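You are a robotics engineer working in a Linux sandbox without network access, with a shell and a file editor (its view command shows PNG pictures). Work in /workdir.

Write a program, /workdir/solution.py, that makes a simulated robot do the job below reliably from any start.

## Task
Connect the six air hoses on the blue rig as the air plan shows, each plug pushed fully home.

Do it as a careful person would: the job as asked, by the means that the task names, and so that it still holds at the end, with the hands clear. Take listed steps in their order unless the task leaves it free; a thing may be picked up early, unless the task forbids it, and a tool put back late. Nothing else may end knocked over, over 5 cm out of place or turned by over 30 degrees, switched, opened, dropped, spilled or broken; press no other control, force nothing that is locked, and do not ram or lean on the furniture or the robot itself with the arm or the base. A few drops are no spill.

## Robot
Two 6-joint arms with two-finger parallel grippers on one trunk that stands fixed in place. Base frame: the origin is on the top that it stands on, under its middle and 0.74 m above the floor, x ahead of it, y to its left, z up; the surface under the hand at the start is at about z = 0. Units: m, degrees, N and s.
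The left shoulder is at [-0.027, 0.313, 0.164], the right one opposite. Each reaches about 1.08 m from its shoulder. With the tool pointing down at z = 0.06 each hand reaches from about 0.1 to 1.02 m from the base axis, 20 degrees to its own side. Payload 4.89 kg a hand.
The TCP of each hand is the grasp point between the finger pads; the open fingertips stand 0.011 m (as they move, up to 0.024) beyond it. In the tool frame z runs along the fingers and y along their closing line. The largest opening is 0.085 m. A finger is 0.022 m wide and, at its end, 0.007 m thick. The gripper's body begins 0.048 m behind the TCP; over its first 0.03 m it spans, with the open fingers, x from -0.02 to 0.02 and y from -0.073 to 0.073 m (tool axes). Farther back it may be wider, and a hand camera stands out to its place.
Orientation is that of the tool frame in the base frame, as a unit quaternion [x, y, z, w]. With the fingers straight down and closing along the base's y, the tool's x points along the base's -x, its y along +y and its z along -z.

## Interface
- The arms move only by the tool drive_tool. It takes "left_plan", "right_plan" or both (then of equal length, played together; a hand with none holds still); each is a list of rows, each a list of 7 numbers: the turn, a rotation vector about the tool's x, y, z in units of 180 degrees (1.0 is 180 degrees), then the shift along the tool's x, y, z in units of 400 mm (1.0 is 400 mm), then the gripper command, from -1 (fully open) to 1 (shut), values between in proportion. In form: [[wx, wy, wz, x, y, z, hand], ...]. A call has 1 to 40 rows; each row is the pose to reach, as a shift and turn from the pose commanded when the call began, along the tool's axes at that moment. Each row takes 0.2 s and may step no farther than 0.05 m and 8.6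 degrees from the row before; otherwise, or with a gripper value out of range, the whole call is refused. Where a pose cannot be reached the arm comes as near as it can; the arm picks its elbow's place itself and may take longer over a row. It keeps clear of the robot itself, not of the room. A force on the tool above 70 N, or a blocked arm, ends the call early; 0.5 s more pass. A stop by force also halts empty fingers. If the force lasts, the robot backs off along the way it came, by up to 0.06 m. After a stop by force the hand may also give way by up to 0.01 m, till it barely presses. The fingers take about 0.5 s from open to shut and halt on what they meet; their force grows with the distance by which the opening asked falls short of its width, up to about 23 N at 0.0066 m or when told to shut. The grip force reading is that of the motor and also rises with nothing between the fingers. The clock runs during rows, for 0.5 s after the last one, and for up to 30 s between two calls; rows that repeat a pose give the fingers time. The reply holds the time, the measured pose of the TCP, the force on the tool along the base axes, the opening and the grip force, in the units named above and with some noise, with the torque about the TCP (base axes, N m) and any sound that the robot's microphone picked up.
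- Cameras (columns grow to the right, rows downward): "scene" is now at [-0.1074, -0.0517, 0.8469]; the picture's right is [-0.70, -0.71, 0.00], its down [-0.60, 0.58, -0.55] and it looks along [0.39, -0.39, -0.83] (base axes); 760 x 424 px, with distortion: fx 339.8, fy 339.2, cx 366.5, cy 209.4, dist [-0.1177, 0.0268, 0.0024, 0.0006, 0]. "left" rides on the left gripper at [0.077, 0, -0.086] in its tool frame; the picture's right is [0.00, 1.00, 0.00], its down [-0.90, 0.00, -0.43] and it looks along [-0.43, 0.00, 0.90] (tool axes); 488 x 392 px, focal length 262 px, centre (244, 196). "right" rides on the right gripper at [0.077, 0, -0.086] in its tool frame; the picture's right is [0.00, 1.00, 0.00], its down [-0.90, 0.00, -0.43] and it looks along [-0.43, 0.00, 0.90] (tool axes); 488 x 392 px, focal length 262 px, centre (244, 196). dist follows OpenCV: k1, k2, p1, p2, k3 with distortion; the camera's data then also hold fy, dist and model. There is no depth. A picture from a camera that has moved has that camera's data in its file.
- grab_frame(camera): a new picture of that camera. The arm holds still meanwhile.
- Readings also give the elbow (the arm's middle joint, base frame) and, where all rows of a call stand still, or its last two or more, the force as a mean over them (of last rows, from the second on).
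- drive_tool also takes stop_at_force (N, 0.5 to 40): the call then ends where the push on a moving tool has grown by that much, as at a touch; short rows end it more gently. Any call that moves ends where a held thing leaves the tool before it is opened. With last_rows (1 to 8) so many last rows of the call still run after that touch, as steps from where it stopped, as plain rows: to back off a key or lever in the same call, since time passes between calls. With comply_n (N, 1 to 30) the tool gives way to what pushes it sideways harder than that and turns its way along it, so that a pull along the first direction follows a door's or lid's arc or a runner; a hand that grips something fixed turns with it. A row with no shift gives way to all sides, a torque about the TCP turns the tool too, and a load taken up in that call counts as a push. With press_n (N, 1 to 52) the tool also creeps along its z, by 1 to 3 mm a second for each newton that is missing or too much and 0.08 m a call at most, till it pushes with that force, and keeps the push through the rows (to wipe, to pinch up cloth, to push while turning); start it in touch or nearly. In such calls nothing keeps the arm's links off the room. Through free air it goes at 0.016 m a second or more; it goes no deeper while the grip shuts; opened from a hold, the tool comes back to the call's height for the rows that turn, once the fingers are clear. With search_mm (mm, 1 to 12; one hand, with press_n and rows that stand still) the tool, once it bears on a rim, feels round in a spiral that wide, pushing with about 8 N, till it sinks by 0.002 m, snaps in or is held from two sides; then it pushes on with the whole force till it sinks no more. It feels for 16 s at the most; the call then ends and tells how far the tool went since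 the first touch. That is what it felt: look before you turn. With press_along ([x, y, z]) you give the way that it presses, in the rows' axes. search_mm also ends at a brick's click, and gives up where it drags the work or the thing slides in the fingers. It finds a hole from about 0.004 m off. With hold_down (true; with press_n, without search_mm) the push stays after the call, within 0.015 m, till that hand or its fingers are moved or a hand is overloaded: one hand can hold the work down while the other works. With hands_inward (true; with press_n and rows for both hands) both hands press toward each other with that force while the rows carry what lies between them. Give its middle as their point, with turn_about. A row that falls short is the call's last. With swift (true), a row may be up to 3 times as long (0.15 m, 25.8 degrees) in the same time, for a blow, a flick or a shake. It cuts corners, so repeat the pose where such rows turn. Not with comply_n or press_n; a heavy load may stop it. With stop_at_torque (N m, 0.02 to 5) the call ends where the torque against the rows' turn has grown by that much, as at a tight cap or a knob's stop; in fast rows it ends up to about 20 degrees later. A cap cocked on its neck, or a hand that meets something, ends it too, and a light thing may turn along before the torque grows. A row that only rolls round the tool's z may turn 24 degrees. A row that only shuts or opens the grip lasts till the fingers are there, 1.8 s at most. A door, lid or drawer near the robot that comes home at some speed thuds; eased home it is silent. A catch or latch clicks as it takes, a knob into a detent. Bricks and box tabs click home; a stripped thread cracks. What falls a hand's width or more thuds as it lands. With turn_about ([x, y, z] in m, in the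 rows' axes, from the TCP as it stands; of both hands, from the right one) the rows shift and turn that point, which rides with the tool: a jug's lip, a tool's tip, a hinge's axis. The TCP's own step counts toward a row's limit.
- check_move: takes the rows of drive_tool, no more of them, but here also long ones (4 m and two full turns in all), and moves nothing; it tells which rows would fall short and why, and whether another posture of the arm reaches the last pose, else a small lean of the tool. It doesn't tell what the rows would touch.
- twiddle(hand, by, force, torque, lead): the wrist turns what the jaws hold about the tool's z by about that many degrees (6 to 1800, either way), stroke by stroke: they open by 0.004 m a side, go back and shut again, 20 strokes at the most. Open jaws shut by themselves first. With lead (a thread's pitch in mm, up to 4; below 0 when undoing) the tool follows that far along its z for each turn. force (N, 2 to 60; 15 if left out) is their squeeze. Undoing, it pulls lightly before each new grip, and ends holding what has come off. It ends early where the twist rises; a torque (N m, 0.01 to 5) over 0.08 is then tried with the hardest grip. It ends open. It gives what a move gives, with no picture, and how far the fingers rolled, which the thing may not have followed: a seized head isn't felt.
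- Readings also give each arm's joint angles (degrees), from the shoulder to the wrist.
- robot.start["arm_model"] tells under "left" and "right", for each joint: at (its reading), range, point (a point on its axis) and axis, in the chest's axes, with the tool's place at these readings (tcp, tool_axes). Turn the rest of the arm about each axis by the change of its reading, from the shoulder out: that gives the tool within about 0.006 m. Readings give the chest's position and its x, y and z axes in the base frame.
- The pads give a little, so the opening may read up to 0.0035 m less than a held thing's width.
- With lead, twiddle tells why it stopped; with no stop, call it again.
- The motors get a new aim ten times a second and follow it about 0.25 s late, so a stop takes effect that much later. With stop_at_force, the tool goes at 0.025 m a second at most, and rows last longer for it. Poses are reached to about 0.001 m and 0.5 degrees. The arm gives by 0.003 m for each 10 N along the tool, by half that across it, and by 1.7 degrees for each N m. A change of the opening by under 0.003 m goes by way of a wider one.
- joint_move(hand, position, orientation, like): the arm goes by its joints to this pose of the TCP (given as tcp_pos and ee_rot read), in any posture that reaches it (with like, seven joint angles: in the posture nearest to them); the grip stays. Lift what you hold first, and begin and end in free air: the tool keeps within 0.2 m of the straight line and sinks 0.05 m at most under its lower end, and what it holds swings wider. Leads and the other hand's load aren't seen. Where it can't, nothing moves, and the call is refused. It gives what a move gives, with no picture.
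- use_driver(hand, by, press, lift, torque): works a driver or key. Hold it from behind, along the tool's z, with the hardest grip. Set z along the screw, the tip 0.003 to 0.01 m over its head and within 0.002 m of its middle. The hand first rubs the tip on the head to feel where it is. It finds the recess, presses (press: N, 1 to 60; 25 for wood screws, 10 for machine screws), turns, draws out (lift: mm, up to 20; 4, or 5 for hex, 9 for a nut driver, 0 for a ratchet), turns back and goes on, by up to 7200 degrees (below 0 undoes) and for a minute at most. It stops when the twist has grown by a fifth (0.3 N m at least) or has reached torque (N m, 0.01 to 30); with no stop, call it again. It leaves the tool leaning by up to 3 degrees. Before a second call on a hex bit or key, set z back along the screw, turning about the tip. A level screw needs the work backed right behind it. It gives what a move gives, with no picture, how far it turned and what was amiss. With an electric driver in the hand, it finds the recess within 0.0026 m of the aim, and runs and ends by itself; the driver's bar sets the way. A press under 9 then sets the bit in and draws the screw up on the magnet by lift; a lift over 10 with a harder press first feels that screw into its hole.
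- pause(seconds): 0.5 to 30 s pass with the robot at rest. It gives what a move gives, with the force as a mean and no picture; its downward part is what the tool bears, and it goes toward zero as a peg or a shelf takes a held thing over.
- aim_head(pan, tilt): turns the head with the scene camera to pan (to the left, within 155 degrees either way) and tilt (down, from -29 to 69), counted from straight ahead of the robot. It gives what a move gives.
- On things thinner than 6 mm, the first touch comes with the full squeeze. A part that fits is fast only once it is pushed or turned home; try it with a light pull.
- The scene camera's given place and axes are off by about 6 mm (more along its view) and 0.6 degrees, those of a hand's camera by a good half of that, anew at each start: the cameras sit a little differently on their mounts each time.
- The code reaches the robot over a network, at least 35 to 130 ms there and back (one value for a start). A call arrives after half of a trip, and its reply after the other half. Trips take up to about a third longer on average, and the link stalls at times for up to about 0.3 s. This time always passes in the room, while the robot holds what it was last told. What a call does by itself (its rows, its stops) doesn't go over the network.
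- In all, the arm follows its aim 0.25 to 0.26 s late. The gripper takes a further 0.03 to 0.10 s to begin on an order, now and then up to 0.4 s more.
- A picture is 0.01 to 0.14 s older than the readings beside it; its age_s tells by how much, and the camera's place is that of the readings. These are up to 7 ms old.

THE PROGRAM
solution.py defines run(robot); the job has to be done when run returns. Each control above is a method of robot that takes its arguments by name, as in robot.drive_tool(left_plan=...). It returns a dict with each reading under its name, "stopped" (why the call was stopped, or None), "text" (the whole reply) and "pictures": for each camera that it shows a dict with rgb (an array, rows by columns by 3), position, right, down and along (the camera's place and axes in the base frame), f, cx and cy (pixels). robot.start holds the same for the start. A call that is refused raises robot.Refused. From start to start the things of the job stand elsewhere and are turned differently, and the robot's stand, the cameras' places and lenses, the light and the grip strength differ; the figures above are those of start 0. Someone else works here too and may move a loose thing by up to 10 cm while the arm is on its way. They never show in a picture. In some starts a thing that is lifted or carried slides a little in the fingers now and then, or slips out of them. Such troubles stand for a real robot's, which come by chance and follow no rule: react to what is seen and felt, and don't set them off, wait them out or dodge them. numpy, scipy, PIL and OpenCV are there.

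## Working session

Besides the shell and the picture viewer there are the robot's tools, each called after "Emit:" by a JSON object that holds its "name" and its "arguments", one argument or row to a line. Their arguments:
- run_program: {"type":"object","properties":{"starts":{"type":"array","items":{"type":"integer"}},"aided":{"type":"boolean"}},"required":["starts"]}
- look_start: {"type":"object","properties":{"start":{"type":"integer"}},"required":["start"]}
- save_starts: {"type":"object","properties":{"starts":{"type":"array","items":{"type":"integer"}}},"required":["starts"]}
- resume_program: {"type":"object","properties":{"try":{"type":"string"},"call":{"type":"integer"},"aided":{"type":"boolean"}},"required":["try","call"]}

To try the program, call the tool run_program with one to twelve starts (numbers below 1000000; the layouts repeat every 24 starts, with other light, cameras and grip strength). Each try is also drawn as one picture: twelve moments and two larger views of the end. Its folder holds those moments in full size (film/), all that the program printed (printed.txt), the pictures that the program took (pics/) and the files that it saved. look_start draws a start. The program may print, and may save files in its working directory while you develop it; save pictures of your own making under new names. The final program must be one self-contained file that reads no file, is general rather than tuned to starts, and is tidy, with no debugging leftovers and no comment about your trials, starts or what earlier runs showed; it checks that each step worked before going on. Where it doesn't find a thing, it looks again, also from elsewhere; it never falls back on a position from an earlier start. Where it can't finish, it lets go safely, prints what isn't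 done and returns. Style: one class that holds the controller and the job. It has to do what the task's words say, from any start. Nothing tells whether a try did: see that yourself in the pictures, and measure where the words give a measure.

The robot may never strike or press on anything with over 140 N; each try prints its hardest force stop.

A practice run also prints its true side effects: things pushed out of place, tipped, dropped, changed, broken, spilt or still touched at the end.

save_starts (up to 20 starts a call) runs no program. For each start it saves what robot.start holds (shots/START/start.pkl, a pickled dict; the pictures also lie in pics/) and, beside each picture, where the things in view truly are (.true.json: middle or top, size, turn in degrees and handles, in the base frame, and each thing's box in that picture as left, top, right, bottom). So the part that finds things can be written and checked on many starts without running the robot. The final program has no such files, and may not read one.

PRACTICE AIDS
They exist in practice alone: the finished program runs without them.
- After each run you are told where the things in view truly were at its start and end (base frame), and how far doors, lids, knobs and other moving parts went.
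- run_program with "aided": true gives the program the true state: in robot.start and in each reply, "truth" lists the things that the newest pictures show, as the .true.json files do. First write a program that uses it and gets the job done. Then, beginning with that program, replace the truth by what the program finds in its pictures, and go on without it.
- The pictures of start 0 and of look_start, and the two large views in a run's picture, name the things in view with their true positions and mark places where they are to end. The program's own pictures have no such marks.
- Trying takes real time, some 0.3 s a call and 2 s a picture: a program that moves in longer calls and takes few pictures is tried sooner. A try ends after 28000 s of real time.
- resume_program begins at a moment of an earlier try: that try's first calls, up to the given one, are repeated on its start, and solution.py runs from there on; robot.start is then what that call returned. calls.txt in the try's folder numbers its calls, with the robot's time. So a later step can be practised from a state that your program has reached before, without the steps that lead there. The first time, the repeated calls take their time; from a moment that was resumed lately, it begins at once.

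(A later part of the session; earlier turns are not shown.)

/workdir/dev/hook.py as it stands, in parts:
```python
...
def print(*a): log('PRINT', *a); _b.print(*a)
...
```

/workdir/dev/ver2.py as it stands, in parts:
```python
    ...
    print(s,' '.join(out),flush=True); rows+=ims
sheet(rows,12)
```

Emit:
{"name": "run_program", "arguments": {
  "starts": [72,74,75,77,79,80,82,85,86,87,93,95]
}}

```text
start 72: the program ran to its end; ended at 1922 s after 617 calls; force stops 0; side effects: none; picture: runs/050_start72/film.png
truly, at the start (base frame, m): blue air hose middle [0.415, -0.853, 0.008]; black air hose middle [0.412, -0.353, 0.004]; black hose plug middle [0.306, -0.326, 0.007], turned -92.0 degrees; black hose plug middle [0.304, -0.372, 0.007], turned -92.0 degrees; green air hose middle [0.285, -0.188, 0.004]; green hose plug middle [0.178, -0.167, 0.007], turned -89.0 degrees; green hose plug middle [0.179, -0.213, 0.007], turned -89.0 degrees; orange air hose middle [0.401, -0.817, 0.006]; orange hose plug middle [0.309, -0.759, 0.007], turned -110.0 degrees; orange hose plug middle [0.296, -0.788, 0.007], turned -117.0 degrees; red air hose middle [0.29, -0.277, 0.004]; air plan middle [0.598, -0.659, 0.136], turned -96.0 degrees
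truly, at the end (base frame, m): blue air hose middle [0.344, -0.486, 0.154]; blue hose plug middle [0.265, -0.515, 0.045], turned 18.0 degrees; blue hose plug middle [0.423, -0.45, 0.071], turned -69.0 degrees; black air hose middle [0.341, -0.484, 0.135]; black hose plug middle [0.423, -0.494, 0.071], turned -159.0 degrees; black hose plug middle [0.265, -0.461, 0.045], turned 119.0 degrees; green air hose middle [0.38, -0.516, 0.168]; green hose plug middle [0.342, -0.49, 0.055], turned -33.0 degrees; green hose plug middle [0.423, -0.538, 0.071], turned -35.0 degrees; yellow air hose middle [0.357, -0.62, 0.112]; yellow hose plug middle [0.423, -0.582, 0.071], turned 158.0 degrees; yellow hose plug middle [0.265, -0.651, 0.045], turned 37.0 degrees; orange air hose middle [0.363, -0.631, 0.16]; orange hose plug middle [0.423, -0.626, 0.071], turned 178.0 degrees; orange hose plug middle [0.342, -0.624, 0.055], turned -149.0 degrees; red air hose middle [0.34, -0.623, 0.156]
the orange hose slipped from the right hand; trying again
no place to look from; trying again
the black hose was missed; trying again
no place to look from; trying again
the blue hose is not where it was; trying again
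no free way for the right arm; it stays where it is
all six hoses are connected

start 74: the program ran to its end; ended at 1804 s after 520 calls; force stops 0; side effects: none; picture: runs/050_start74/film.png
truly, at the start (base frame, m): blue air hose middle [0.263, -0.802, 0.004]; blue hose plug middle [0.171, -0.744, 0.007], turned -110.0 degrees; blue hose plug middle [0.155, -0.787, 0.007], turned -110.0 degrees; black air hose middle [0.293, -0.334, 0.009]; black hose plug middle [0.184, -0.338, 0.007], turned -76.0 degrees; black hose plug middle [0.195, -0.382, 0.007], turned -76.0 degrees; green air hose middle [0.364, -0.155, 0.004]; green hose plug middle [0.255, -0.14, 0.007], turned -86.0 degrees; green hose plug middle [0.259, -0.186, 0.007], turned -86.0 degrees; yellow air hose middle [0.325, -0.943, 0.004]; yellow hose plug middle [0.228, -0.893, 0.007], turned -105.0 degrees; yellow hose plug middle [0.216, -0.937, 0.007], turned -105.0 degrees; orange air hose middle [0.433, -0.761, 0.004]; orange hose plug middle [0.334, -0.753, 0.007], turned -84.0 degrees; orange hose plug middle [0.337, -0.796, 0.008], turned -85.0 degrees; red air hose middle [0.412, -0.328, 0.004]
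truly, at the end (base frame, m): blue air hose middle [0.334, -0.479, 0.156]; blue hose plug middle [0.423, -0.45, 0.071], turned 42.0 degrees; black air hose middle [0.34, -0.5, 0.154]; black hose plug middle [0.423, -0.494, 0.071], turned 134.0 degrees; black hose plug middle [0.265, -0.461, 0.045], turned 162.0 degrees; green air hose middle [0.366, -0.506, 0.166]; green hose plug middle [0.423, -0.538, 0.071], turned 143.0 degrees; green hose plug middle [0.342, -0.49, 0.055], turned 135.0 degrees; yellow air hose middle [0.339, -0.621, 0.156]; yellow hose plug middle [0.423, -0.582, 0.071], turned 29.0 degrees; orange air hose middle [0.371, -0.629, 0.161]; orange hose plug middle [0.423, -0.626, 0.071], turned -71.0 degrees; red air hose middle [0.342, -0.626, 0.157]; red hose plug middle [0.423, -0.67, 0.071], turned -18.0 degrees
no free way for the right arm; it stays where it is
no place to look from; trying again
all six hoses are connected

start 75: the program ran to its end; ended at 2355 s after 715 calls; force stops 0; side effects: none; picture: runs/050_start75/film.png
truly, at the start (base frame, m): blue air hose middle [0.305, -0.674, 0.004]; blue hose plug middle [0.204, -0.631, 0.007], turned -101.0 degrees; blue hose plug middle [0.195, -0.676, 0.007], turned -101.0 degrees; black air hose middle [0.48, -0.147, 0.007]; black hose plug middle [0.373, -0.123, 0.007], turned -90.0 degrees; black hose plug middle [0.374, -0.169, 0.007], turned -90.0 degrees; green air hose middle [0.272, 0.008, 0.008]; green hose plug middle [0.165, -0.003, 0.007], turned -73.0 degrees; green hose plug middle [0.178, -0.047, 0.007], turned -73.0 degrees; yellow air hose middle [0.389, -0.737, 0.004]; yellow hose plug middle [0.279, -0.735, 0.007], turned -79.0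 degrees; yellow hose plug middle [0.288, -0.78, 0.007], turned -79.0 degrees; orange air hose middle [0.353, -0.553, 0.004]; orange hose plug middle [0.245, -0.539, 0.007], turned -85.0 degrees; orange hose plug middle [0.248, -0.585, 0.007], turned -85.0 degrees; red air hose middle [0.378, -0.011, 0.004]
truly, at the end (base frame, m): blue air hose middle [0.341, -0.296, 0.156]; blue hose plug middle [0.423, -0.25, 0.071], turned 172.0 degrees; blue hose plug middle [0.265, -0.315, 0.045], turned -158.0 degrees; black air hose middle [0.337, -0.293, 0.146]; black hose plug middle [0.423, -0.294, 0.071], turned 162.0 degrees; black hose plug middle [0.265, -0.261, 0.045], turned -130.0 degrees; green air hose middle [0.353, -0.34, 0.151]; green hose plug middle [0.423, -0.338, 0.071], turned 96.0 degrees; green hose plug middle [0.342, -0.29, 0.055], turned -176.0 degrees; yellow air hose middle [0.338, -0.421, 0.156]; yellow hose plug middle [0.265, -0.451, 0.045], turned 55.0 degrees; yellow hose plug middle [0.423, -0.382, 0.071], turned -5.0 degrees; orange air hose middle [0.366, -0.429, 0.167]; orange hose plug middle [0.342, -0.424, 0.055], turned 12.0 degrees; orange hose plug middle [0.423, -0.426, 0.071], turned 7.0 degrees; red air hose middle [0.345, -0.417, 0.154]
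the right hand was caught and has let go; trying again
the red hose is no longer there; trying again
the red hose was missed; trying again
the hose was held up on the way; trying again
the hose was held up on the way; trying again
the hose was held up on the way; trying again
the black hose was missed; trying again
the black hose was missed; trying again
the black hose was missed; trying again
all six hoses are connected

start 77: the program ran to its end; ended at 1939 s after 573 calls; force stops 0; side effects: none; picture: runs/050_start77/film.png
truly, at the start (base frame, m): blue air hose middle [0.469, -0.629, 0.004]; blue hose plug middle [0.359, -0.62, 0.007], turned -83.0 degrees; blue hose plug middle [0.365, -0.666, 0.007], turned -83.0 degrees; black air hose middle [0.465, -0.17, 0.004]; black hose plug middle [0.377, -0.139, 0.007], turned -103.0 degrees; black hose plug middle [0.366, -0.184, 0.007], turned -103.0 degrees; green air hose middle [0.357, 0.005, 0.004]; green hose plug middle [0.265, 0.065, 0.007], turned -111.0 degrees; green hose plug middle [0.248, 0.023, 0.007], turned -111.0 degrees; yellow air hose middle [0.349, -0.765, 0.004]; yellow hose plug middle [0.248, -0.722, 0.007], turned -101.0 degrees; yellow hose plug middle [0.239, -0.767, 0.007], turned -101.0 degrees; orange air hose middle [0.331, -0.536, 0.004]; orange hose plug middle [0.221, -0.535, 0.007], turned -77.0 degrees; orange hose plug middle [0.232, -0.58, 0.007], turned -77.0 degrees; red air hose middle [0.332, -0.08, 0.004]
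truly, at the end (base frame, m): blue air hose middle [0.331, -0.278, 0.15]; blue hose plug middle [0.265, -0.315, 0.045], turned 103.0 degrees; blue hose plug middle [0.423, -0.25, 0.071], turned 104.0 degrees; black air hose middle [0.363, -0.274, 0.147]; black hose plug middle [0.423, -0.294, 0.071], turned 149.0 degrees; black hose plug middle [0.265, -0.261, 0.045], turned 171.0 degrees; green air hose middle [0.376, -0.312, 0.168]; green hose plug middle [0.423, -0.338, 0.071], turned 148.0 degrees; green hose plug middle [0.342, -0.29, 0.055], turned -177.0 degrees; yellow air hose middle [0.337, -0.417, 0.156]; yellow hose plug middle [0.265, -0.451, 0.045], turned 27.0 degrees; yellow hose plug middle [0.423, -0.382, 0.071], turned 3.0 degrees; orange air hose middle [0.37, -0.422, 0.167]; orange hose plug middle [0.342, -0.424, 0.055], turned -10.0 degrees; orange hose plug middle [0.423, -0.426, 0.071], turned 14.0 degrees; red air hose middle [0.348, -0.412, 0.15]
the hose was held up on the way; trying again
the hose was held up on the way; trying again
the hose was held up on the way; trying again
the hose was held up on the way; trying again
the hose was held up on the way; trying again
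all six hoses are connected

start 79: the program ran to its end; ended at 2380 s after 715 calls; force stops 0; side effects: none; picture: runs/050_start79/film.png
truly, at the start (base frame, m): blue air hose middle [0.258, -0.82, 0.004]; blue hose plug middle [0.149, -0.809, 0.007], turned -84.0 degrees; blue hose plug middle [0.154, -0.854, 0.007], turned -84.0 degrees; black air hose middle [0.426, -0.347, 0.004]; black hose plug middle [0.316, -0.34, 0.007], turned -81.0 degrees; black hose plug middle [0.323, -0.385, 0.007], turned -82.0 degrees; green air hose middle [0.297, -0.199, 0.006]; green hose plug middle [0.211, -0.135, 0.007], turned -115.0 degrees; green hose plug middle [0.197, -0.159, 0.007], turned -123.0 degrees; yellow air hose middle [0.318, -0.957, 0.004]; yellow hose plug middle [0.22, -0.909, 0.007], turned -104.0 degrees; yellow hose plug middle [0.209, -0.954, 0.007], turned -104.0 degrees; orange air hose middle [0.245, -0.697, 0.007]; orange hose plug middle [0.154, -0.632, 0.007], turned -99.0 degrees; orange hose plug middle [0.147, -0.677, 0.007], turned -99.0 degrees; red air hose middle [0.251, -0.237, 0.008]
truly, at the end (base frame, m): blue air hose middle [0.342, -0.492, 0.155]; blue hose plug middle [0.423, -0.45, 0.071], turned 134.0 degrees; blue hose plug middle [0.265, -0.515, 0.045], turned -152.0 degrees; black air hose middle [0.335, -0.483, 0.157]; black hose plug middle [0.423, -0.494, 0.071], turned 132.0 degrees; black hose plug middle [0.265, -0.461, 0.045], turned 175.0 degrees; green air hose middle [0.4, -0.484, 0.143]; green hose plug middle [0.423, -0.538, 0.071], turned 167.0 degrees; green hose plug middle [0.342, -0.49, 0.055], turned 167.0 degrees; yellow air hose middle [0.342, -0.622, 0.156];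 yellow hose plug middle [0.265, -0.651, 0.045], turned 8.0 degrees; orange air hose middle [0.368, -0.647, 0.151]; orange hose plug middle [0.423, -0.626, 0.071], turned -164.0 degrees; orange hose plug middle [0.342, -0.624, 0.055], turned 47.0 degrees; red air hose middle [0.337, -0.642, 0.154]; red hose plug middle [0.265, -0.597, 0.045], turned 42.0 degrees
the offered red plug was not seen; trying again
the offered red plug was not seen; trying again
the green hose is not where it was; trying again
the hose was held up on the way; trying again
the green hose slipped from the left hand; trying again
the offered green plug was not seen; trying again
the hose was held up on the way; trying again
no free way for the right arm; it stays where it is
no free way for the right arm; it stays where it is
all six hoses are connected

start 80: the program ran to its end; ended at 1780 s after 562 calls; force stops 0; side effects: none; picture: runs/050_start80/film.png
truly, at the start (base frame, m): blue air hose middle [0.427, -0.286, 0.007]; blue hose plug middle [0.319, -0.276, 0.007], turned -83.0 degrees; blue hose plug middle [0.322, -0.324, 0.007], turned -81.0 degrees; black air hose middle [0.194, 0.086, 0.043]; black hose plug middle [0.11, 0.127, 0.007], turned -104.0 degrees; black hose plug middle [0.099, 0.083, 0.007], turned -105.0 degrees; green air hose middle [0.219, 0.313, 0.004]; yellow air hose middle [0.408, -0.425, 0.004]; yellow hose plug middle [0.303, -0.395, 0.007], turned -94.0 degrees; yellow hose plug middle [0.3, -0.441, 0.007], turned -94.0 degrees; orange air hose middle [0.184, -0.139, 0.007]; orange hose plug middle [0.086, -0.084, 0.007], turned -89.0 degrees; orange hose plug middle [0.087, -0.13, 0.007], turned -89.0 degrees; red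 air hose middle [0.379, 0.275, 0.004]; red hose plug middle [0.27, 0.29, 0.007], turned -86.0 degrees; red hose plug middle [0.274, 0.244, 0.007], turned -86.0 degrees
truly, at the end (base frame, m): blue air hose middle [0.303, 0.045, 0.15]; blue hose plug middle [0.373, 0.1, 0.071], turned 166.0 degrees; blue hose plug middle [0.215, 0.035, 0.045], turned -141.0 degrees; black air hose middle [0.293, 0.107, 0.145]; black hose plug middle [0.373, 0.056, 0.071], turned 163.0 degrees; black hose plug middle [0.215, 0.089, 0.045], turned -177.0 degrees; green air hose middle [0.313, 0.04, 0.165]; green hose plug middle [0.373, 0.012, 0.071], turned -151.0 degrees; green hose plug middle [0.292, 0.06, 0.055], turned 130.0 degrees; yellow air hose middle [0.29, -0.079, 0.155]; yellow hose plug middle [0.373, -0.032, 0.071], turned -142.0 degrees; yellow hose plug middle [0.215, -0.101, 0.045], turned -169.0 degrees; orange air hose middle [0.304, -0.059, 0.159]; orange hose plug middle [0.373, -0.076, 0.071], turned -167.0 degrees; orange hose plug middle [0.292, -0.074, 0.055], turned 129.0 degrees; red air hose middle [0.289, -0.084, 0.156]
the hose was held up on the way; trying again
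all six hoses are connected

start 82: the program ran to its end; ended at 2132 s after 590 calls; force stops 0; side effects: none; picture: runs/050_start82/film.png
truly, at the start (base frame, m): blue air hose middle [0.22, -0.255, 0.004]; blue hose plug middle [0.117, -0.219, 0.007], turned -97.0 degrees; blue hose plug middle [0.111, -0.265, 0.007], turned -97.0 degrees; black air hose middle [0.271, 0.171, 0.004]; black hose plug middle [0.174, 0.22, 0.007], turned -105.0 degrees; black hose plug middle [0.162, 0.176, 0.007], turned -105.0 degrees; green air hose middle [0.426, 0.37, 0.004]; green hose plug middle [0.341, 0.438, 0.007], turned -117.0 degrees; green hose plug middle [0.32, 0.397, 0.007], turned -117.0 degrees; yellow air hose middle [0.322, -0.432, 0.004]; yellow hose plug middle [0.215, -0.411, 0.007], turned -89.0 degrees; yellow hose plug middle [0.215, -0.457, 0.007], turned -89.0 degrees; orange air hose middle [0.191, -0.15, 0.007]; orange hose plug middle [0.109, -0.075, 0.007], turned -112.0 degrees; orange hose plug middle [0.092, -0.118, 0.007], turned -111.0 degrees; red air hose middle [0.254, 0.287, 0.004]
truly, at the end (base frame, m): blue air hose middle [0.286, 0.057, 0.156]; blue hose plug middle [0.373, 0.1, 0.071], turned -160.0 degrees; blue hose plug middle [0.215, 0.035, 0.045], turned -177.0 degrees; black air hose middle [0.288, 0.044, 0.149]; black hose plug middle [0.373, 0.056, 0.071], turned 166.0 degrees; black hose plug middle [0.215, 0.089, 0.045], turned 161.0 degrees; green air hose middle [0.306, 0.038, 0.159]; green hose plug middle [0.373, 0.012, 0.071], turned 159.0 degrees; green hose plug middle [0.292, 0.06, 0.055], turned 129.0 degrees; yellow air hose middle [0.297, -0.106, 0.129]; yellow hose plug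 middle [0.373, -0.032, 0.071], turned -179.0 degrees; yellow hose plug middle [0.215, -0.101, 0.045], turned -167.0 degrees; orange air hose middle [0.323, -0.064, 0.096]; orange hose plug middle [0.373, -0.076, 0.071], turned 93.0 degrees; orange hose plug middle [0.292, -0.074, 0.055], turned 149.0 degrees; red air hose middle [0.285, -0.106, 0.119]
the hose was held up on the way; trying again
the red plug did not go in; trying again
the red hose slipped from the right hand; trying again
the offered red plug was not seen; trying again
the offered red plug was not seen; trying again
all six hoses are connected

start 85: the program ran to its end; ended at 4509 s after 1194 calls; force stops 0; side effects: none; picture: runs/050_start85/film.png
truly, at the start (base frame, m): blue air hose middle [0.34, -0.308, 0.004]; blue hose plug middle [0.237, -0.344, 0.007], turned -59.0 degrees; blue hose plug middle [0.261, -0.384, 0.007], turned -59.0 degrees; black air hose middle [0.191, 0.08, 0.011]; black hose plug middle [0.091, 0.105, 0.007], turned 67.0 degrees; black hose plug middle [0.085, 0.08, 0.009], turned 98.0 degrees; green air hose middle [0.137, 0.258, 0.004]; green hose plug middle [0.031, 0.285, 0.007], turned -92.0 degrees; green hose plug middle [0.03, 0.239, 0.007], turned -93.0 degrees; yellow air hose middle [0.299, -0.456, 0.004]; orange air hose middle [0.092, -0.149, 0.02]; orange hose plug middle [0.05, -0.141, 0.007], turned -59.0 degrees; orange hose plug middle [0.073, -0.18, 0.007], turned -59.0 degrees; red air hose middle [0.248, 0.192, 0.006]; red hose plug middle [0.151, 0.235, 0.013], turned 58.0 degrees; red hose plug middle [0.145, 0.212, 0.009], turned 86.0 degrees
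truly, at the end (base frame, m): blue air hose middle [0.228, 0.035, 0.149]; blue hose plug middle [0.165, -0.015, 0.045], turned 39.0 degrees; black air hose middle [0.243, 0.029, 0.146]; black hose plug middle [0.323, 0.006, 0.071], turned -114.0 degrees; black hose plug middle [0.165, 0.039, 0.045], turned 173.0 degrees; green air hose middle [0.27, -0.046, 0.129]; green hose plug middle [0.242, 0.01, 0.055], turned -15.0 degrees; green hose plug middle [0.323, -0.038, 0.071], turned 177.0 degrees; yellow air hose middle [0.258, -0.154, 0.118]; yellow hose plug middle [0.165, -0.151, 0.045], turned 50.0 degrees; yellow hose plug middle [0.323, -0.082, 0.071], turned -28.0 degrees; orange air hose middle [0.251, -0.167, 0.092]; orange hose plug middle [0.323, -0.126, 0.071], turned -167.0 degrees; orange hose plug middle [0.242, -0.124, 0.056], turned 20.0 degrees; red air hose middle [0.238, -0.125, 0.155]; red hose plug middle [0.165, -0.097, 0.045], turned 12.0 degrees
the orange hose was missed; trying again
the offered orange plug was not seen; trying again
the hose was held up on the way; trying again
the offered orange plug was not seen; trying again
the red hose slipped from the right hand; trying again
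the offered red plug was not seen; trying again
the red hose was missed; trying again
no way to take the offered red plug; trying again
the offered red plug was not seen; trying again
the offered green plug was not seen; trying again
the black hose is no longer there; trying again
no way to take the offered red plug; trying again
all six hoses are connected

start 86: the program ran to its end; ended at 2224 s after 683 calls; force stops 0; side effects: none; picture: runs/050_start86/film.png
truly, at the start (base frame, m): blue air hose middle [0.325, -0.753, 0.004]; blue hose plug middle [0.217, -0.732, 0.007], turned -89.0 degrees; blue hose plug middle [0.218, -0.777, 0.007], turned -89.0 degrees; black air hose middle [0.228, -0.31, 0.026]; black hose plug middle [0.18, -0.299, 0.007], turned -126.0 degrees; black hose plug middle [0.154, -0.338, 0.007], turned -125.0 degrees; green air hose middle [0.431, -0.018, 0.004]; green hose plug middle [0.322, -0.03, 0.007], turned -72.0 degrees; green hose plug middle [0.337, -0.073, 0.007], turned -72.0 degrees; yellow air hose middle [0.431, -0.892, 0.004]; yellow hose plug middle [0.354, -0.814, 0.007], turned -123.0 degrees; yellow hose plug middle [0.329, -0.853, 0.007], turned -123.0 degrees; orange air hose middle [0.225, -0.587, 0.007]; red air hose middle [0.447, -0.183, 0.004]; red hose plug middle [0.36, -0.145, 0.007], turned -121.0 degrees; red hose plug middle [0.336, -0.184, 0.007], turned -121.0 degrees
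truly, at the end (base frame, m): blue air hose middle [0.339, -0.388, 0.156]; blue hose plug middle [0.423, -0.35, 0.071], turned -152.0 degrees; blue hose plug middle [0.265, -0.415, 0.045], turned 177.0 degrees; black air hose middle [0.354, -0.353, 0.109]; black hose plug middle [0.265, -0.361, 0.045], turned 8.0 degrees; black hose plug middle [0.423, -0.394, 0.071], turned -59.0 degrees; green air hose middle [0.378, -0.412, 0.168]; green hose plug middle [0.423, -0.438, 0.071], turned 180.0 degrees; green hose plug middle [0.342, -0.39, 0.055], turned 101.0 degrees; yellow air hose middle [0.345, -0.537, 0.151]; yellow hose plug middle [0.265, -0.551, 0.045], turned 52.0 degrees; yellow hose plug middle [0.423, -0.482, 0.071], turned 24.0 degrees; orange air hose middle [0.382, -0.544, 0.165]; orange hose plug middle [0.342, -0.524, 0.055], turned 51.0 degrees; orange hose plug middle [0.423, -0.526, 0.071], turned -38.0 degrees; red air hose middle [0.364, -0.496, 0.121]
the red plug did not go in; trying again
the red plug did not go in; trying again
the black hose is no longer there; trying again
the black hose was missed; trying again
the black hose was missed; trying again
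no place to look from; trying again
all six hoses are connected

start 87: the program ran to its end; ended at 2091 s after 603 calls; force stops 0; side effects: none; picture: runs/050_start87/film.png
truly, at the start (base frame, m): blue air hose middle [0.444, -0.678, 0.004]; blue hose plug middle [0.352, -0.618, 0.007], turned -111.0 degrees; blue hose plug middle [0.336, -0.66, 0.007], turned -111.0 degrees; black air hose middle [0.453, -0.164, 0.004]; black hose plug middle [0.351, -0.127, 0.007], turned -98.0 degrees; black hose plug middle [0.344, -0.172, 0.007], turned -98.0 degrees; green air hose middle [0.422, 0.034, 0.004]; green hose plug middle [0.346, 0.113, 0.007], turned -124.0 degrees; green hose plug middle [0.32, 0.074, 0.007], turned -124.0 degrees; yellow air hose middle [0.321, -0.681, 0.004]; yellow hose plug middle [0.214, -0.663, 0.007], turned -61.0 degrees; yellow hose plug middle [0.237, -0.703, 0.007], turned -60.0 degrees; orange air hose middle [0.32, -0.555, 0.004]; orange hose plug middle [0.21, -0.555, 0.007], turned -78.0 degrees; orange hose plug middle [0.22, -0.6, 0.007], turned -78.0 degrees; red air hose middle [0.359, -0.071, 0.004]
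truly, at the end (base frame, m): blue air hose middle [0.341, -0.288, 0.156]; blue hose plug middle [0.423, -0.25, 0.071], turned -129.0 degrees; blue hose plug middle [0.265, -0.315, 0.045], turned -142.0 degrees; black air hose middle [0.355, -0.281, 0.111]; black hose plug middle [0.423, -0.294, 0.071], turned 165.0 degrees; black hose plug middle [0.265, -0.261, 0.045], turned 177.0 degrees; green air hose middle [0.383, -0.278, 0.144]; green hose plug middle [0.423, -0.338, 0.071], turned -135.0 degrees; green hose plug middle [0.342, -0.29, 0.055], turned 163.0 degrees; yellow air hose middle [0.352, -0.426, 0.148]; yellow hose plug middle [0.265, -0.451, 0.045], turned 36.0 degrees; yellow hose plug middle [0.423, -0.382, 0.071], turned -35.0 degrees; orange air hose middle [0.367, -0.431, 0.167]; orange hose plug middle [0.342, -0.424, 0.055], turned 2.0 degrees; orange hose plug middle [0.423, -0.426, 0.071], turned 3.0 degrees; red air hose middle [0.353, -0.418, 0.152]
the offered green plug was not seen; trying again
the green plug did not go in; trying again
the hose was held up on the way; trying again
all six hoses are connected

start 93: the program ran to its end; ended at 1639 s after 499 calls; force stops 0; side effects: none; picture: runs/050_start93/film.png
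truly, at the start (base frame, m): blue air hose middle [0.235, -0.605, 0.005]; blue hose plug middle [0.128, -0.57, 0.007], turned -82.0 degrees; blue hose plug middle [0.135, -0.616, 0.007], turned -82.0 degrees; black air hose middle [0.444, -0.159, 0.006]; black hose plug middle [0.356, -0.131, 0.007], turned -112.0 degrees; black hose plug middle [0.339, -0.173, 0.007], turned -112.0 degrees; green air hose middle [0.453, 0.127, 0.004]; green hose plug middle [0.354, 0.08, 0.007], turned -53.0 degrees; green hose plug middle [0.382, 0.043, 0.007], turned -53.0 degrees; yellow air hose middle [0.281, -0.67, 0.004]; yellow hose plug middle [0.173, -0.686, 0.007], turned -69.0 degrees; yellow hose plug middle [0.189, -0.729, 0.007], turned -69.0 degrees; orange air hose middle [0.384, -0.537, 0.004]; orange hose plug middle [0.274, -0.542, 0.007], turned -73.0 degrees; orange hose plug middle [0.287, -0.584, 0.007], turned -75.0 degrees; red air hose middle [0.25, -0.064, 0.004]
truly, at the end (base frame, m): blue air hose middle [0.34, -0.265, 0.152]; blue hose plug middle [0.265, -0.315, 0.045], turned 37.0 degrees; blue hose plug middle [0.423, -0.25, 0.071], turned 148.0 degrees; black air hose middle [0.356, -0.253, 0.085]; black hose plug middle [0.265, -0.261, 0.045], turned 176.0 degrees; green air hose middle [0.371, -0.301, 0.165]; green hose plug middle [0.423, -0.338, 0.071], turned 173.0 degrees; green hose plug middle [0.342, -0.29, 0.055], turned 151.0 degrees; yellow air hose middle [0.338, -0.418, 0.156]; yellow hose plug middle [0.265, -0.451, 0.045], turned 59.0 degrees; yellow hose plug middle [0.423, -0.382, 0.071], turned 2.0 degrees; orange air hose middle [0.373, -0.428, 0.168]; orange hose plug middle [0.342, -0.424, 0.055], turned -13.0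 degrees; orange hose plug middle [0.423, -0.426, 0.071], turned -17.0 degrees; red air hose middle [0.361, -0.4, 0.133]; red hose plug middle [0.265, -0.397, 0.045], turned -78.0 degrees
no free way for the right arm; it stays where it is
all six hoses are connected

start 95: the program ran to its end; ended at 1760 s after 524 calls; force stops 0; side effects: none; picture: runs/050_start95/film.png
truly, at the start (base frame, m): blue air hose middle [0.393, -0.436, 0.006]; blue hose plug middle [0.294, -0.382, 0.007], turned -106.0 degrees; blue hose plug middle [0.282, -0.456, 0.013], turned -93.0 degrees; black air hose middle [0.316, 0.098, 0.004]; black hose plug middle [0.209, 0.127, 0.007], turned -93.0 degrees; black hose plug middle [0.209, 0.078, 0.009], turned -93.0 degrees; green air hose middle [0.372, 0.321, 0.004]; green hose plug middle [0.266, 0.349, 0.007], turned -93.0 degrees; green hose plug middle [0.264, 0.303, 0.007], turned -93.0 degrees; yellow air hose middle [0.294, -0.487, 0.004]; yellow hose plug middle [0.194, -0.528, 0.007], turned -55.0 degrees; yellow hose plug middle [0.216, -0.565, 0.007], turned -57.0 degrees; red air hose middle [0.131, 0.107, 0.004]; red hose plug middle [0.038, 0.166, 0.007], turned -110.0 degrees; red hose plug middle [0.023, 0.123, 0.007], turned -111.0 degrees
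truly, at the end (base frame, m): blue air hose middle [0.238, -0.03, 0.157]; blue hose plug middle [0.165, -0.065, 0.045], turned 11.0 degrees; blue hose plug middle [0.323, 0.0, 0.071], turned 12.0 degrees; black air hose middle [0.222, -0.052, 0.144]; black hose plug middle [0.323, -0.044, 0.071], turned 147.0 degrees; black hose plug middle [0.165, -0.011, 0.045], turned 103.0 degrees; green air hose middle [0.278, -0.07, 0.167]; green hose plug middle [0.323, -0.088, 0.071], turned 166.0 degrees; green hose plug middle [0.242, -0.04, 0.055], turned -111.0 degrees; yellow air hose middle [0.229, -0.134, 0.135]; yellow hose plug middle [0.323, -0.132, 0.071], turned -137.0 degrees; yellow hose plug middle [0.165, -0.201, 0.045], turned 175.0 degrees; orange air hose middle [0.289, -0.134, 0.105]; orange hose plug middle [0.323, -0.176, 0.071], turned -92.0 degrees; orange hose plug middle [0.242, -0.174, 0.055], turned 44.0 degrees; red air hose middle [0.241, -0.172, 0.153]
the yellow hose slipped from the right hand; trying again
the hose was held up on the way; trying again
all six hoses are connected
```

```bash
cd /workdir && diff solution.py runs/050_start95/solution.py && echo "same file as run" && sed 's/^sheet(rows,12)/cv2.imwrite("tmp\/v_%s.png"%sys.argv[2],np.vstack([np.hstack(rows[i:i+12]) for i in range(0,len(rows),12)]))/' dev/ver2.py > tmp/v4.py && { timeout 150 python3 tmp/v4.py 50 72 74 75 77 79 80 > tmp/a.txt 2>&1 & timeout 150 python3 tmp/v4.py 50 82 85 86 87 93 95; wait; cat tmp/a.txt; }; grep -n "open(\|pickle\|truth\|imwrite" solution.py
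```

```text
same file as run
82 ora:1.6(0.6) ora:8.5(0.3) yel:1.1(0.9) yel:-0.4(0.6) red:2.7(0.5) red:1.2(0.6) gre:0.7(0.6) gre:1.5(0.4) bla:-1.4(0.5) bla:-0.5(0.8) blu:-0.0(0.6) blu:-0.7(0.6)
85 ora:3.2(0.4) ora:3.1(0.5) yel:2.5(0.4) yel:2.8(0.7) red:1.7(0.5) red:3.1(0.4) gre:2.6(0.5) gre:2.1(0.6) bla:-6.2(0.4) bla:-1.3(0.9) blu:-0.7(0.8) blu:0.6(0.8)
86 ora:1.9(0.6) ora:2.6(0.5) yel:2.6(0.6) yel:3.8(0.7) red:0.1(0.4) red:2.4(0.3) gre:1.6(0.5) gre:1.0(0.5) bla:-3.4(0.6) bla:0.1(0.5) blu:-0.9(0.6) blu:0.6(0.6)
87 ora:1.7(0.4) ora:2.3(0.7) yel:2.5(0.5) yel:3.9(0.2) red:-0.6(0.4) red:2.6(0.4) gre:1.3(0.3) gre:0.4(0.4) bla:-2.2(0.5) bla:-2.3(0.7) blu:-0.0(0.7) blu:0.2(0.4)
93 ora:1.0(0.8) ora:2.9(0.6) yel:2.7(0.8) yel:4.3(0.8) red:1.6(0.6) red:1.3(0.4) gre:1.7(0.5) gre:2.3(0.5) bla:-2.4(0.6) bla:-0.9(0.4) blu:-1.2(0.6) blu:0.5(0.2)
95 ora:3.0(0.3) ora:1.9(0.5) yel:4.5(0.5) yel:1.1(0.6) red:1.4(0.4) red:1.2(0.7) gre:0.8(0.3) gre:0.7(0.8) bla:-0.9(0.8) bla:-2.4(0.5) blu:-1.2(0.5) blu:-0.8(0.3)
72 ora:1.7(0.7) ora:4.8(0.4) yel:1.3(0.5) yel:1.1(0.7) red:1.3(0.4) red:1.0(0.6) gre:1.3(0.7) gre:1.3(0.4) bla:-2.2(0.8) bla:-1.4(0.8) blu:-1.1(0.8) blu:-0.7(0.7)
74 ora:-1.2(0.3) ora:1.3(0.5) yel:3.3(0.6) yel:0.5(0.8) red:-5.5(0.0) red:0.9(0.6) gre:1.0(0.5) gre:0.8(0.4) bla:-2.3(0.5) bla:-1.9(0.5) blu:-1.3(0.2) blu:-0.3(0.5)
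75 ora:2.3(0.4) ora:2.6(0.3) yel:1.7(0.4) yel:0.3(0.5) red:0.6(0.4) red:0.0(0.6) gre:0.2(0.4) gre:0.7(0.6) bla:-2.5(0.7) bla:-1.1(0.7) blu:-1.0(0.7) blu:-0.8(0.6)
77 ora:1.4(0.5) ora:1.3(0.5) yel:3.4(0.4) yel:1.5(0.6) red:1.3(0.5) red:1.4(0.6) gre:-0.3(0.5) gre:0.3(0.3) bla:-0.1(0.5) bla:-0.2(0.8) blu:-0.9(0.5) blu:0.0(0.6)
79 ora:1.5(0.4) ora:3.4(0.5) yel:3.0(0.8) yel:1.8(0.8) red:2.1(0.5) red:1.9(0.6) gre:1.4(0.6) gre:1.4(0.6) bla:-2.0(0.9) bla:-0.1(0.6) blu:-0.6(0.6) blu:-0.1(0.7)
80 ora:1.3(0.6) ora:2.1(0.9) yel:3.1(0.2) yel:1.9(0.7) red:2.0(0.5) red:1.4(0.6) gre:1.2(0.8) gre:1.8(0.7) bla:-0.1(0.9) bla:-0.0(0.6) blu:-1.0(0.9) blu:-0.6(0.7)
```

View /workdir/tmp/v_72.png

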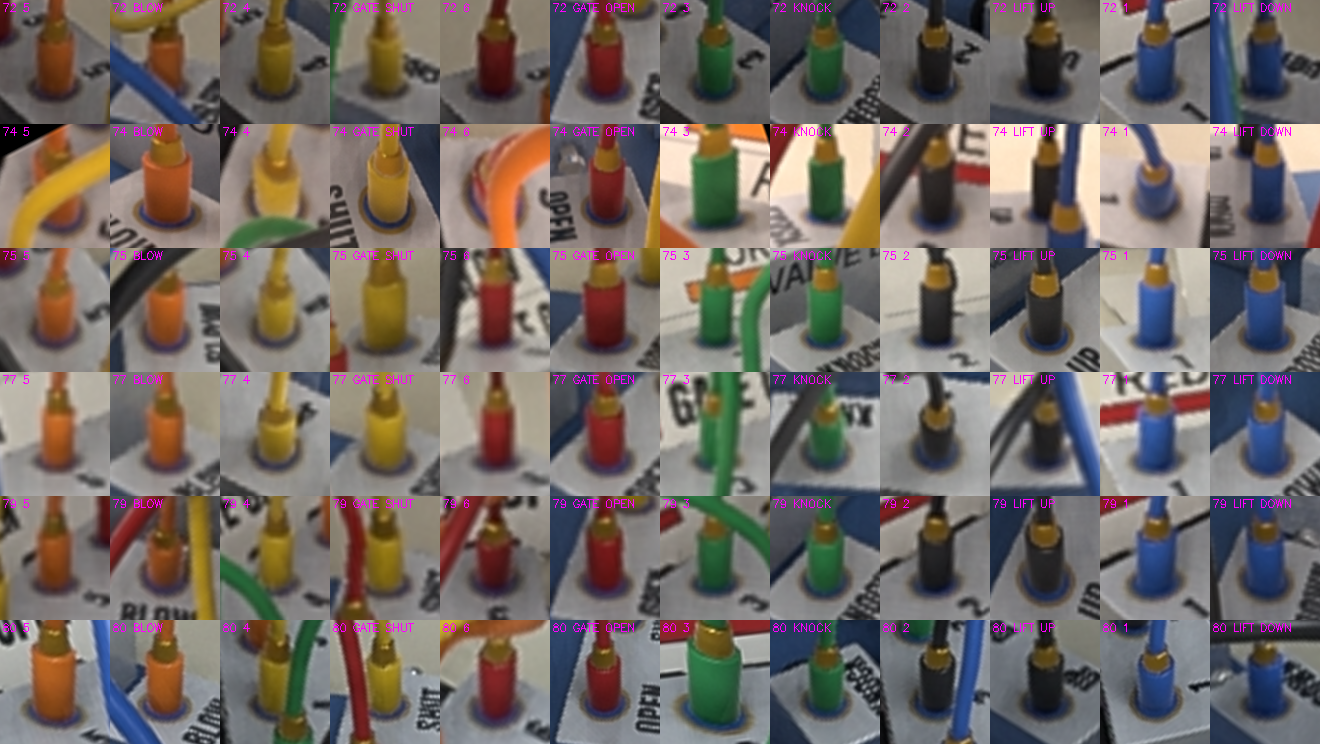

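View /workdir/tmp/v_82.png

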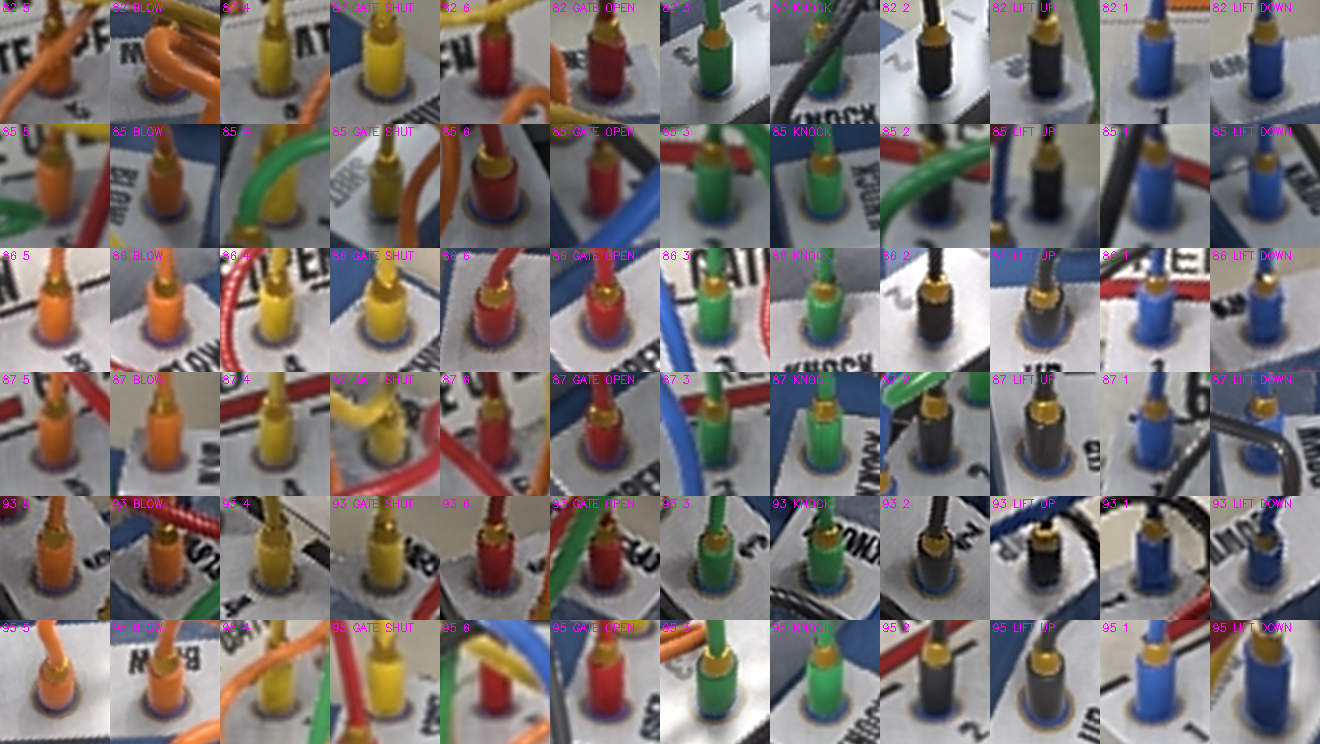

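```bash
cd /workdir && python3 -c "import ast;t=ast.parse(open('solution.py').read());print([ (type(n).__name__,n.name) for n in t.body if isinstance(n,(ast.ClassDef,ast.FunctionDef))])"; wc -l solution.py; grep -nE "open\(|truth|pickle|imwrite|np\.load" solution.py | head
```

```text
[('FunctionDef', 'unit'), ('FunctionDef', 'cross'), ('FunctionDef', 'heading'), ('FunctionDef', 'frame'), ('FunctionDef', 'distances'), ('FunctionDef', 'off_spheres'), ('FunctionDef', 'box_distance'), ('FunctionDef', 'box_range'), ('FunctionDef', 'link_axes'), ('FunctionDef', 'forward'), ('FunctionDef', 'inverse'), ('FunctionDef', 'posture_margin'), ('FunctionDef', 'cornered'), ('FunctionDef', 'raised_postures'), ('FunctionDef', 'finger_reach'), ('FunctionDef', 'arm_model'), ('FunctionDef', 'arm_spheres'), ('FunctionDef', 'arms_apart'), ('FunctionDef', 'project'), ('FunctionDef', 'rays'), ('FunctionDef', 'coarse_pixels'), ('FunctionDef', 'sample'), ('FunctionDef', 'visible'), ('FunctionDef', 'ramp'), ('FunctionDef', 'plug_frame'), ('FunctionDef', 'grip_pose'), ('FunctionDef', 'usual_hold'), ('FunctionDef', 'twin_port'), ('FunctionDef', 'card_at'), ('FunctionDef', 'plug_at'), ('FunctionDef', 'side_toward'), ('FunctionDef', 'hindrance'), ('FunctionDef', 'hanging_from'), ('FunctionDef', 'laid_flat'), ('FunctionDef', 'hose_curve'), ('FunctionDef', 'thinned'), ('FunctionDef', 'hose_strain'), ('FunctionDef', 'wrap'), ('FunctionDef', 'remembered'), ('ClassDef', 'Failed'), ('ClassDef', 'HoseJob'), ('FunctionDef', 'run')]
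2266 solution.py
```

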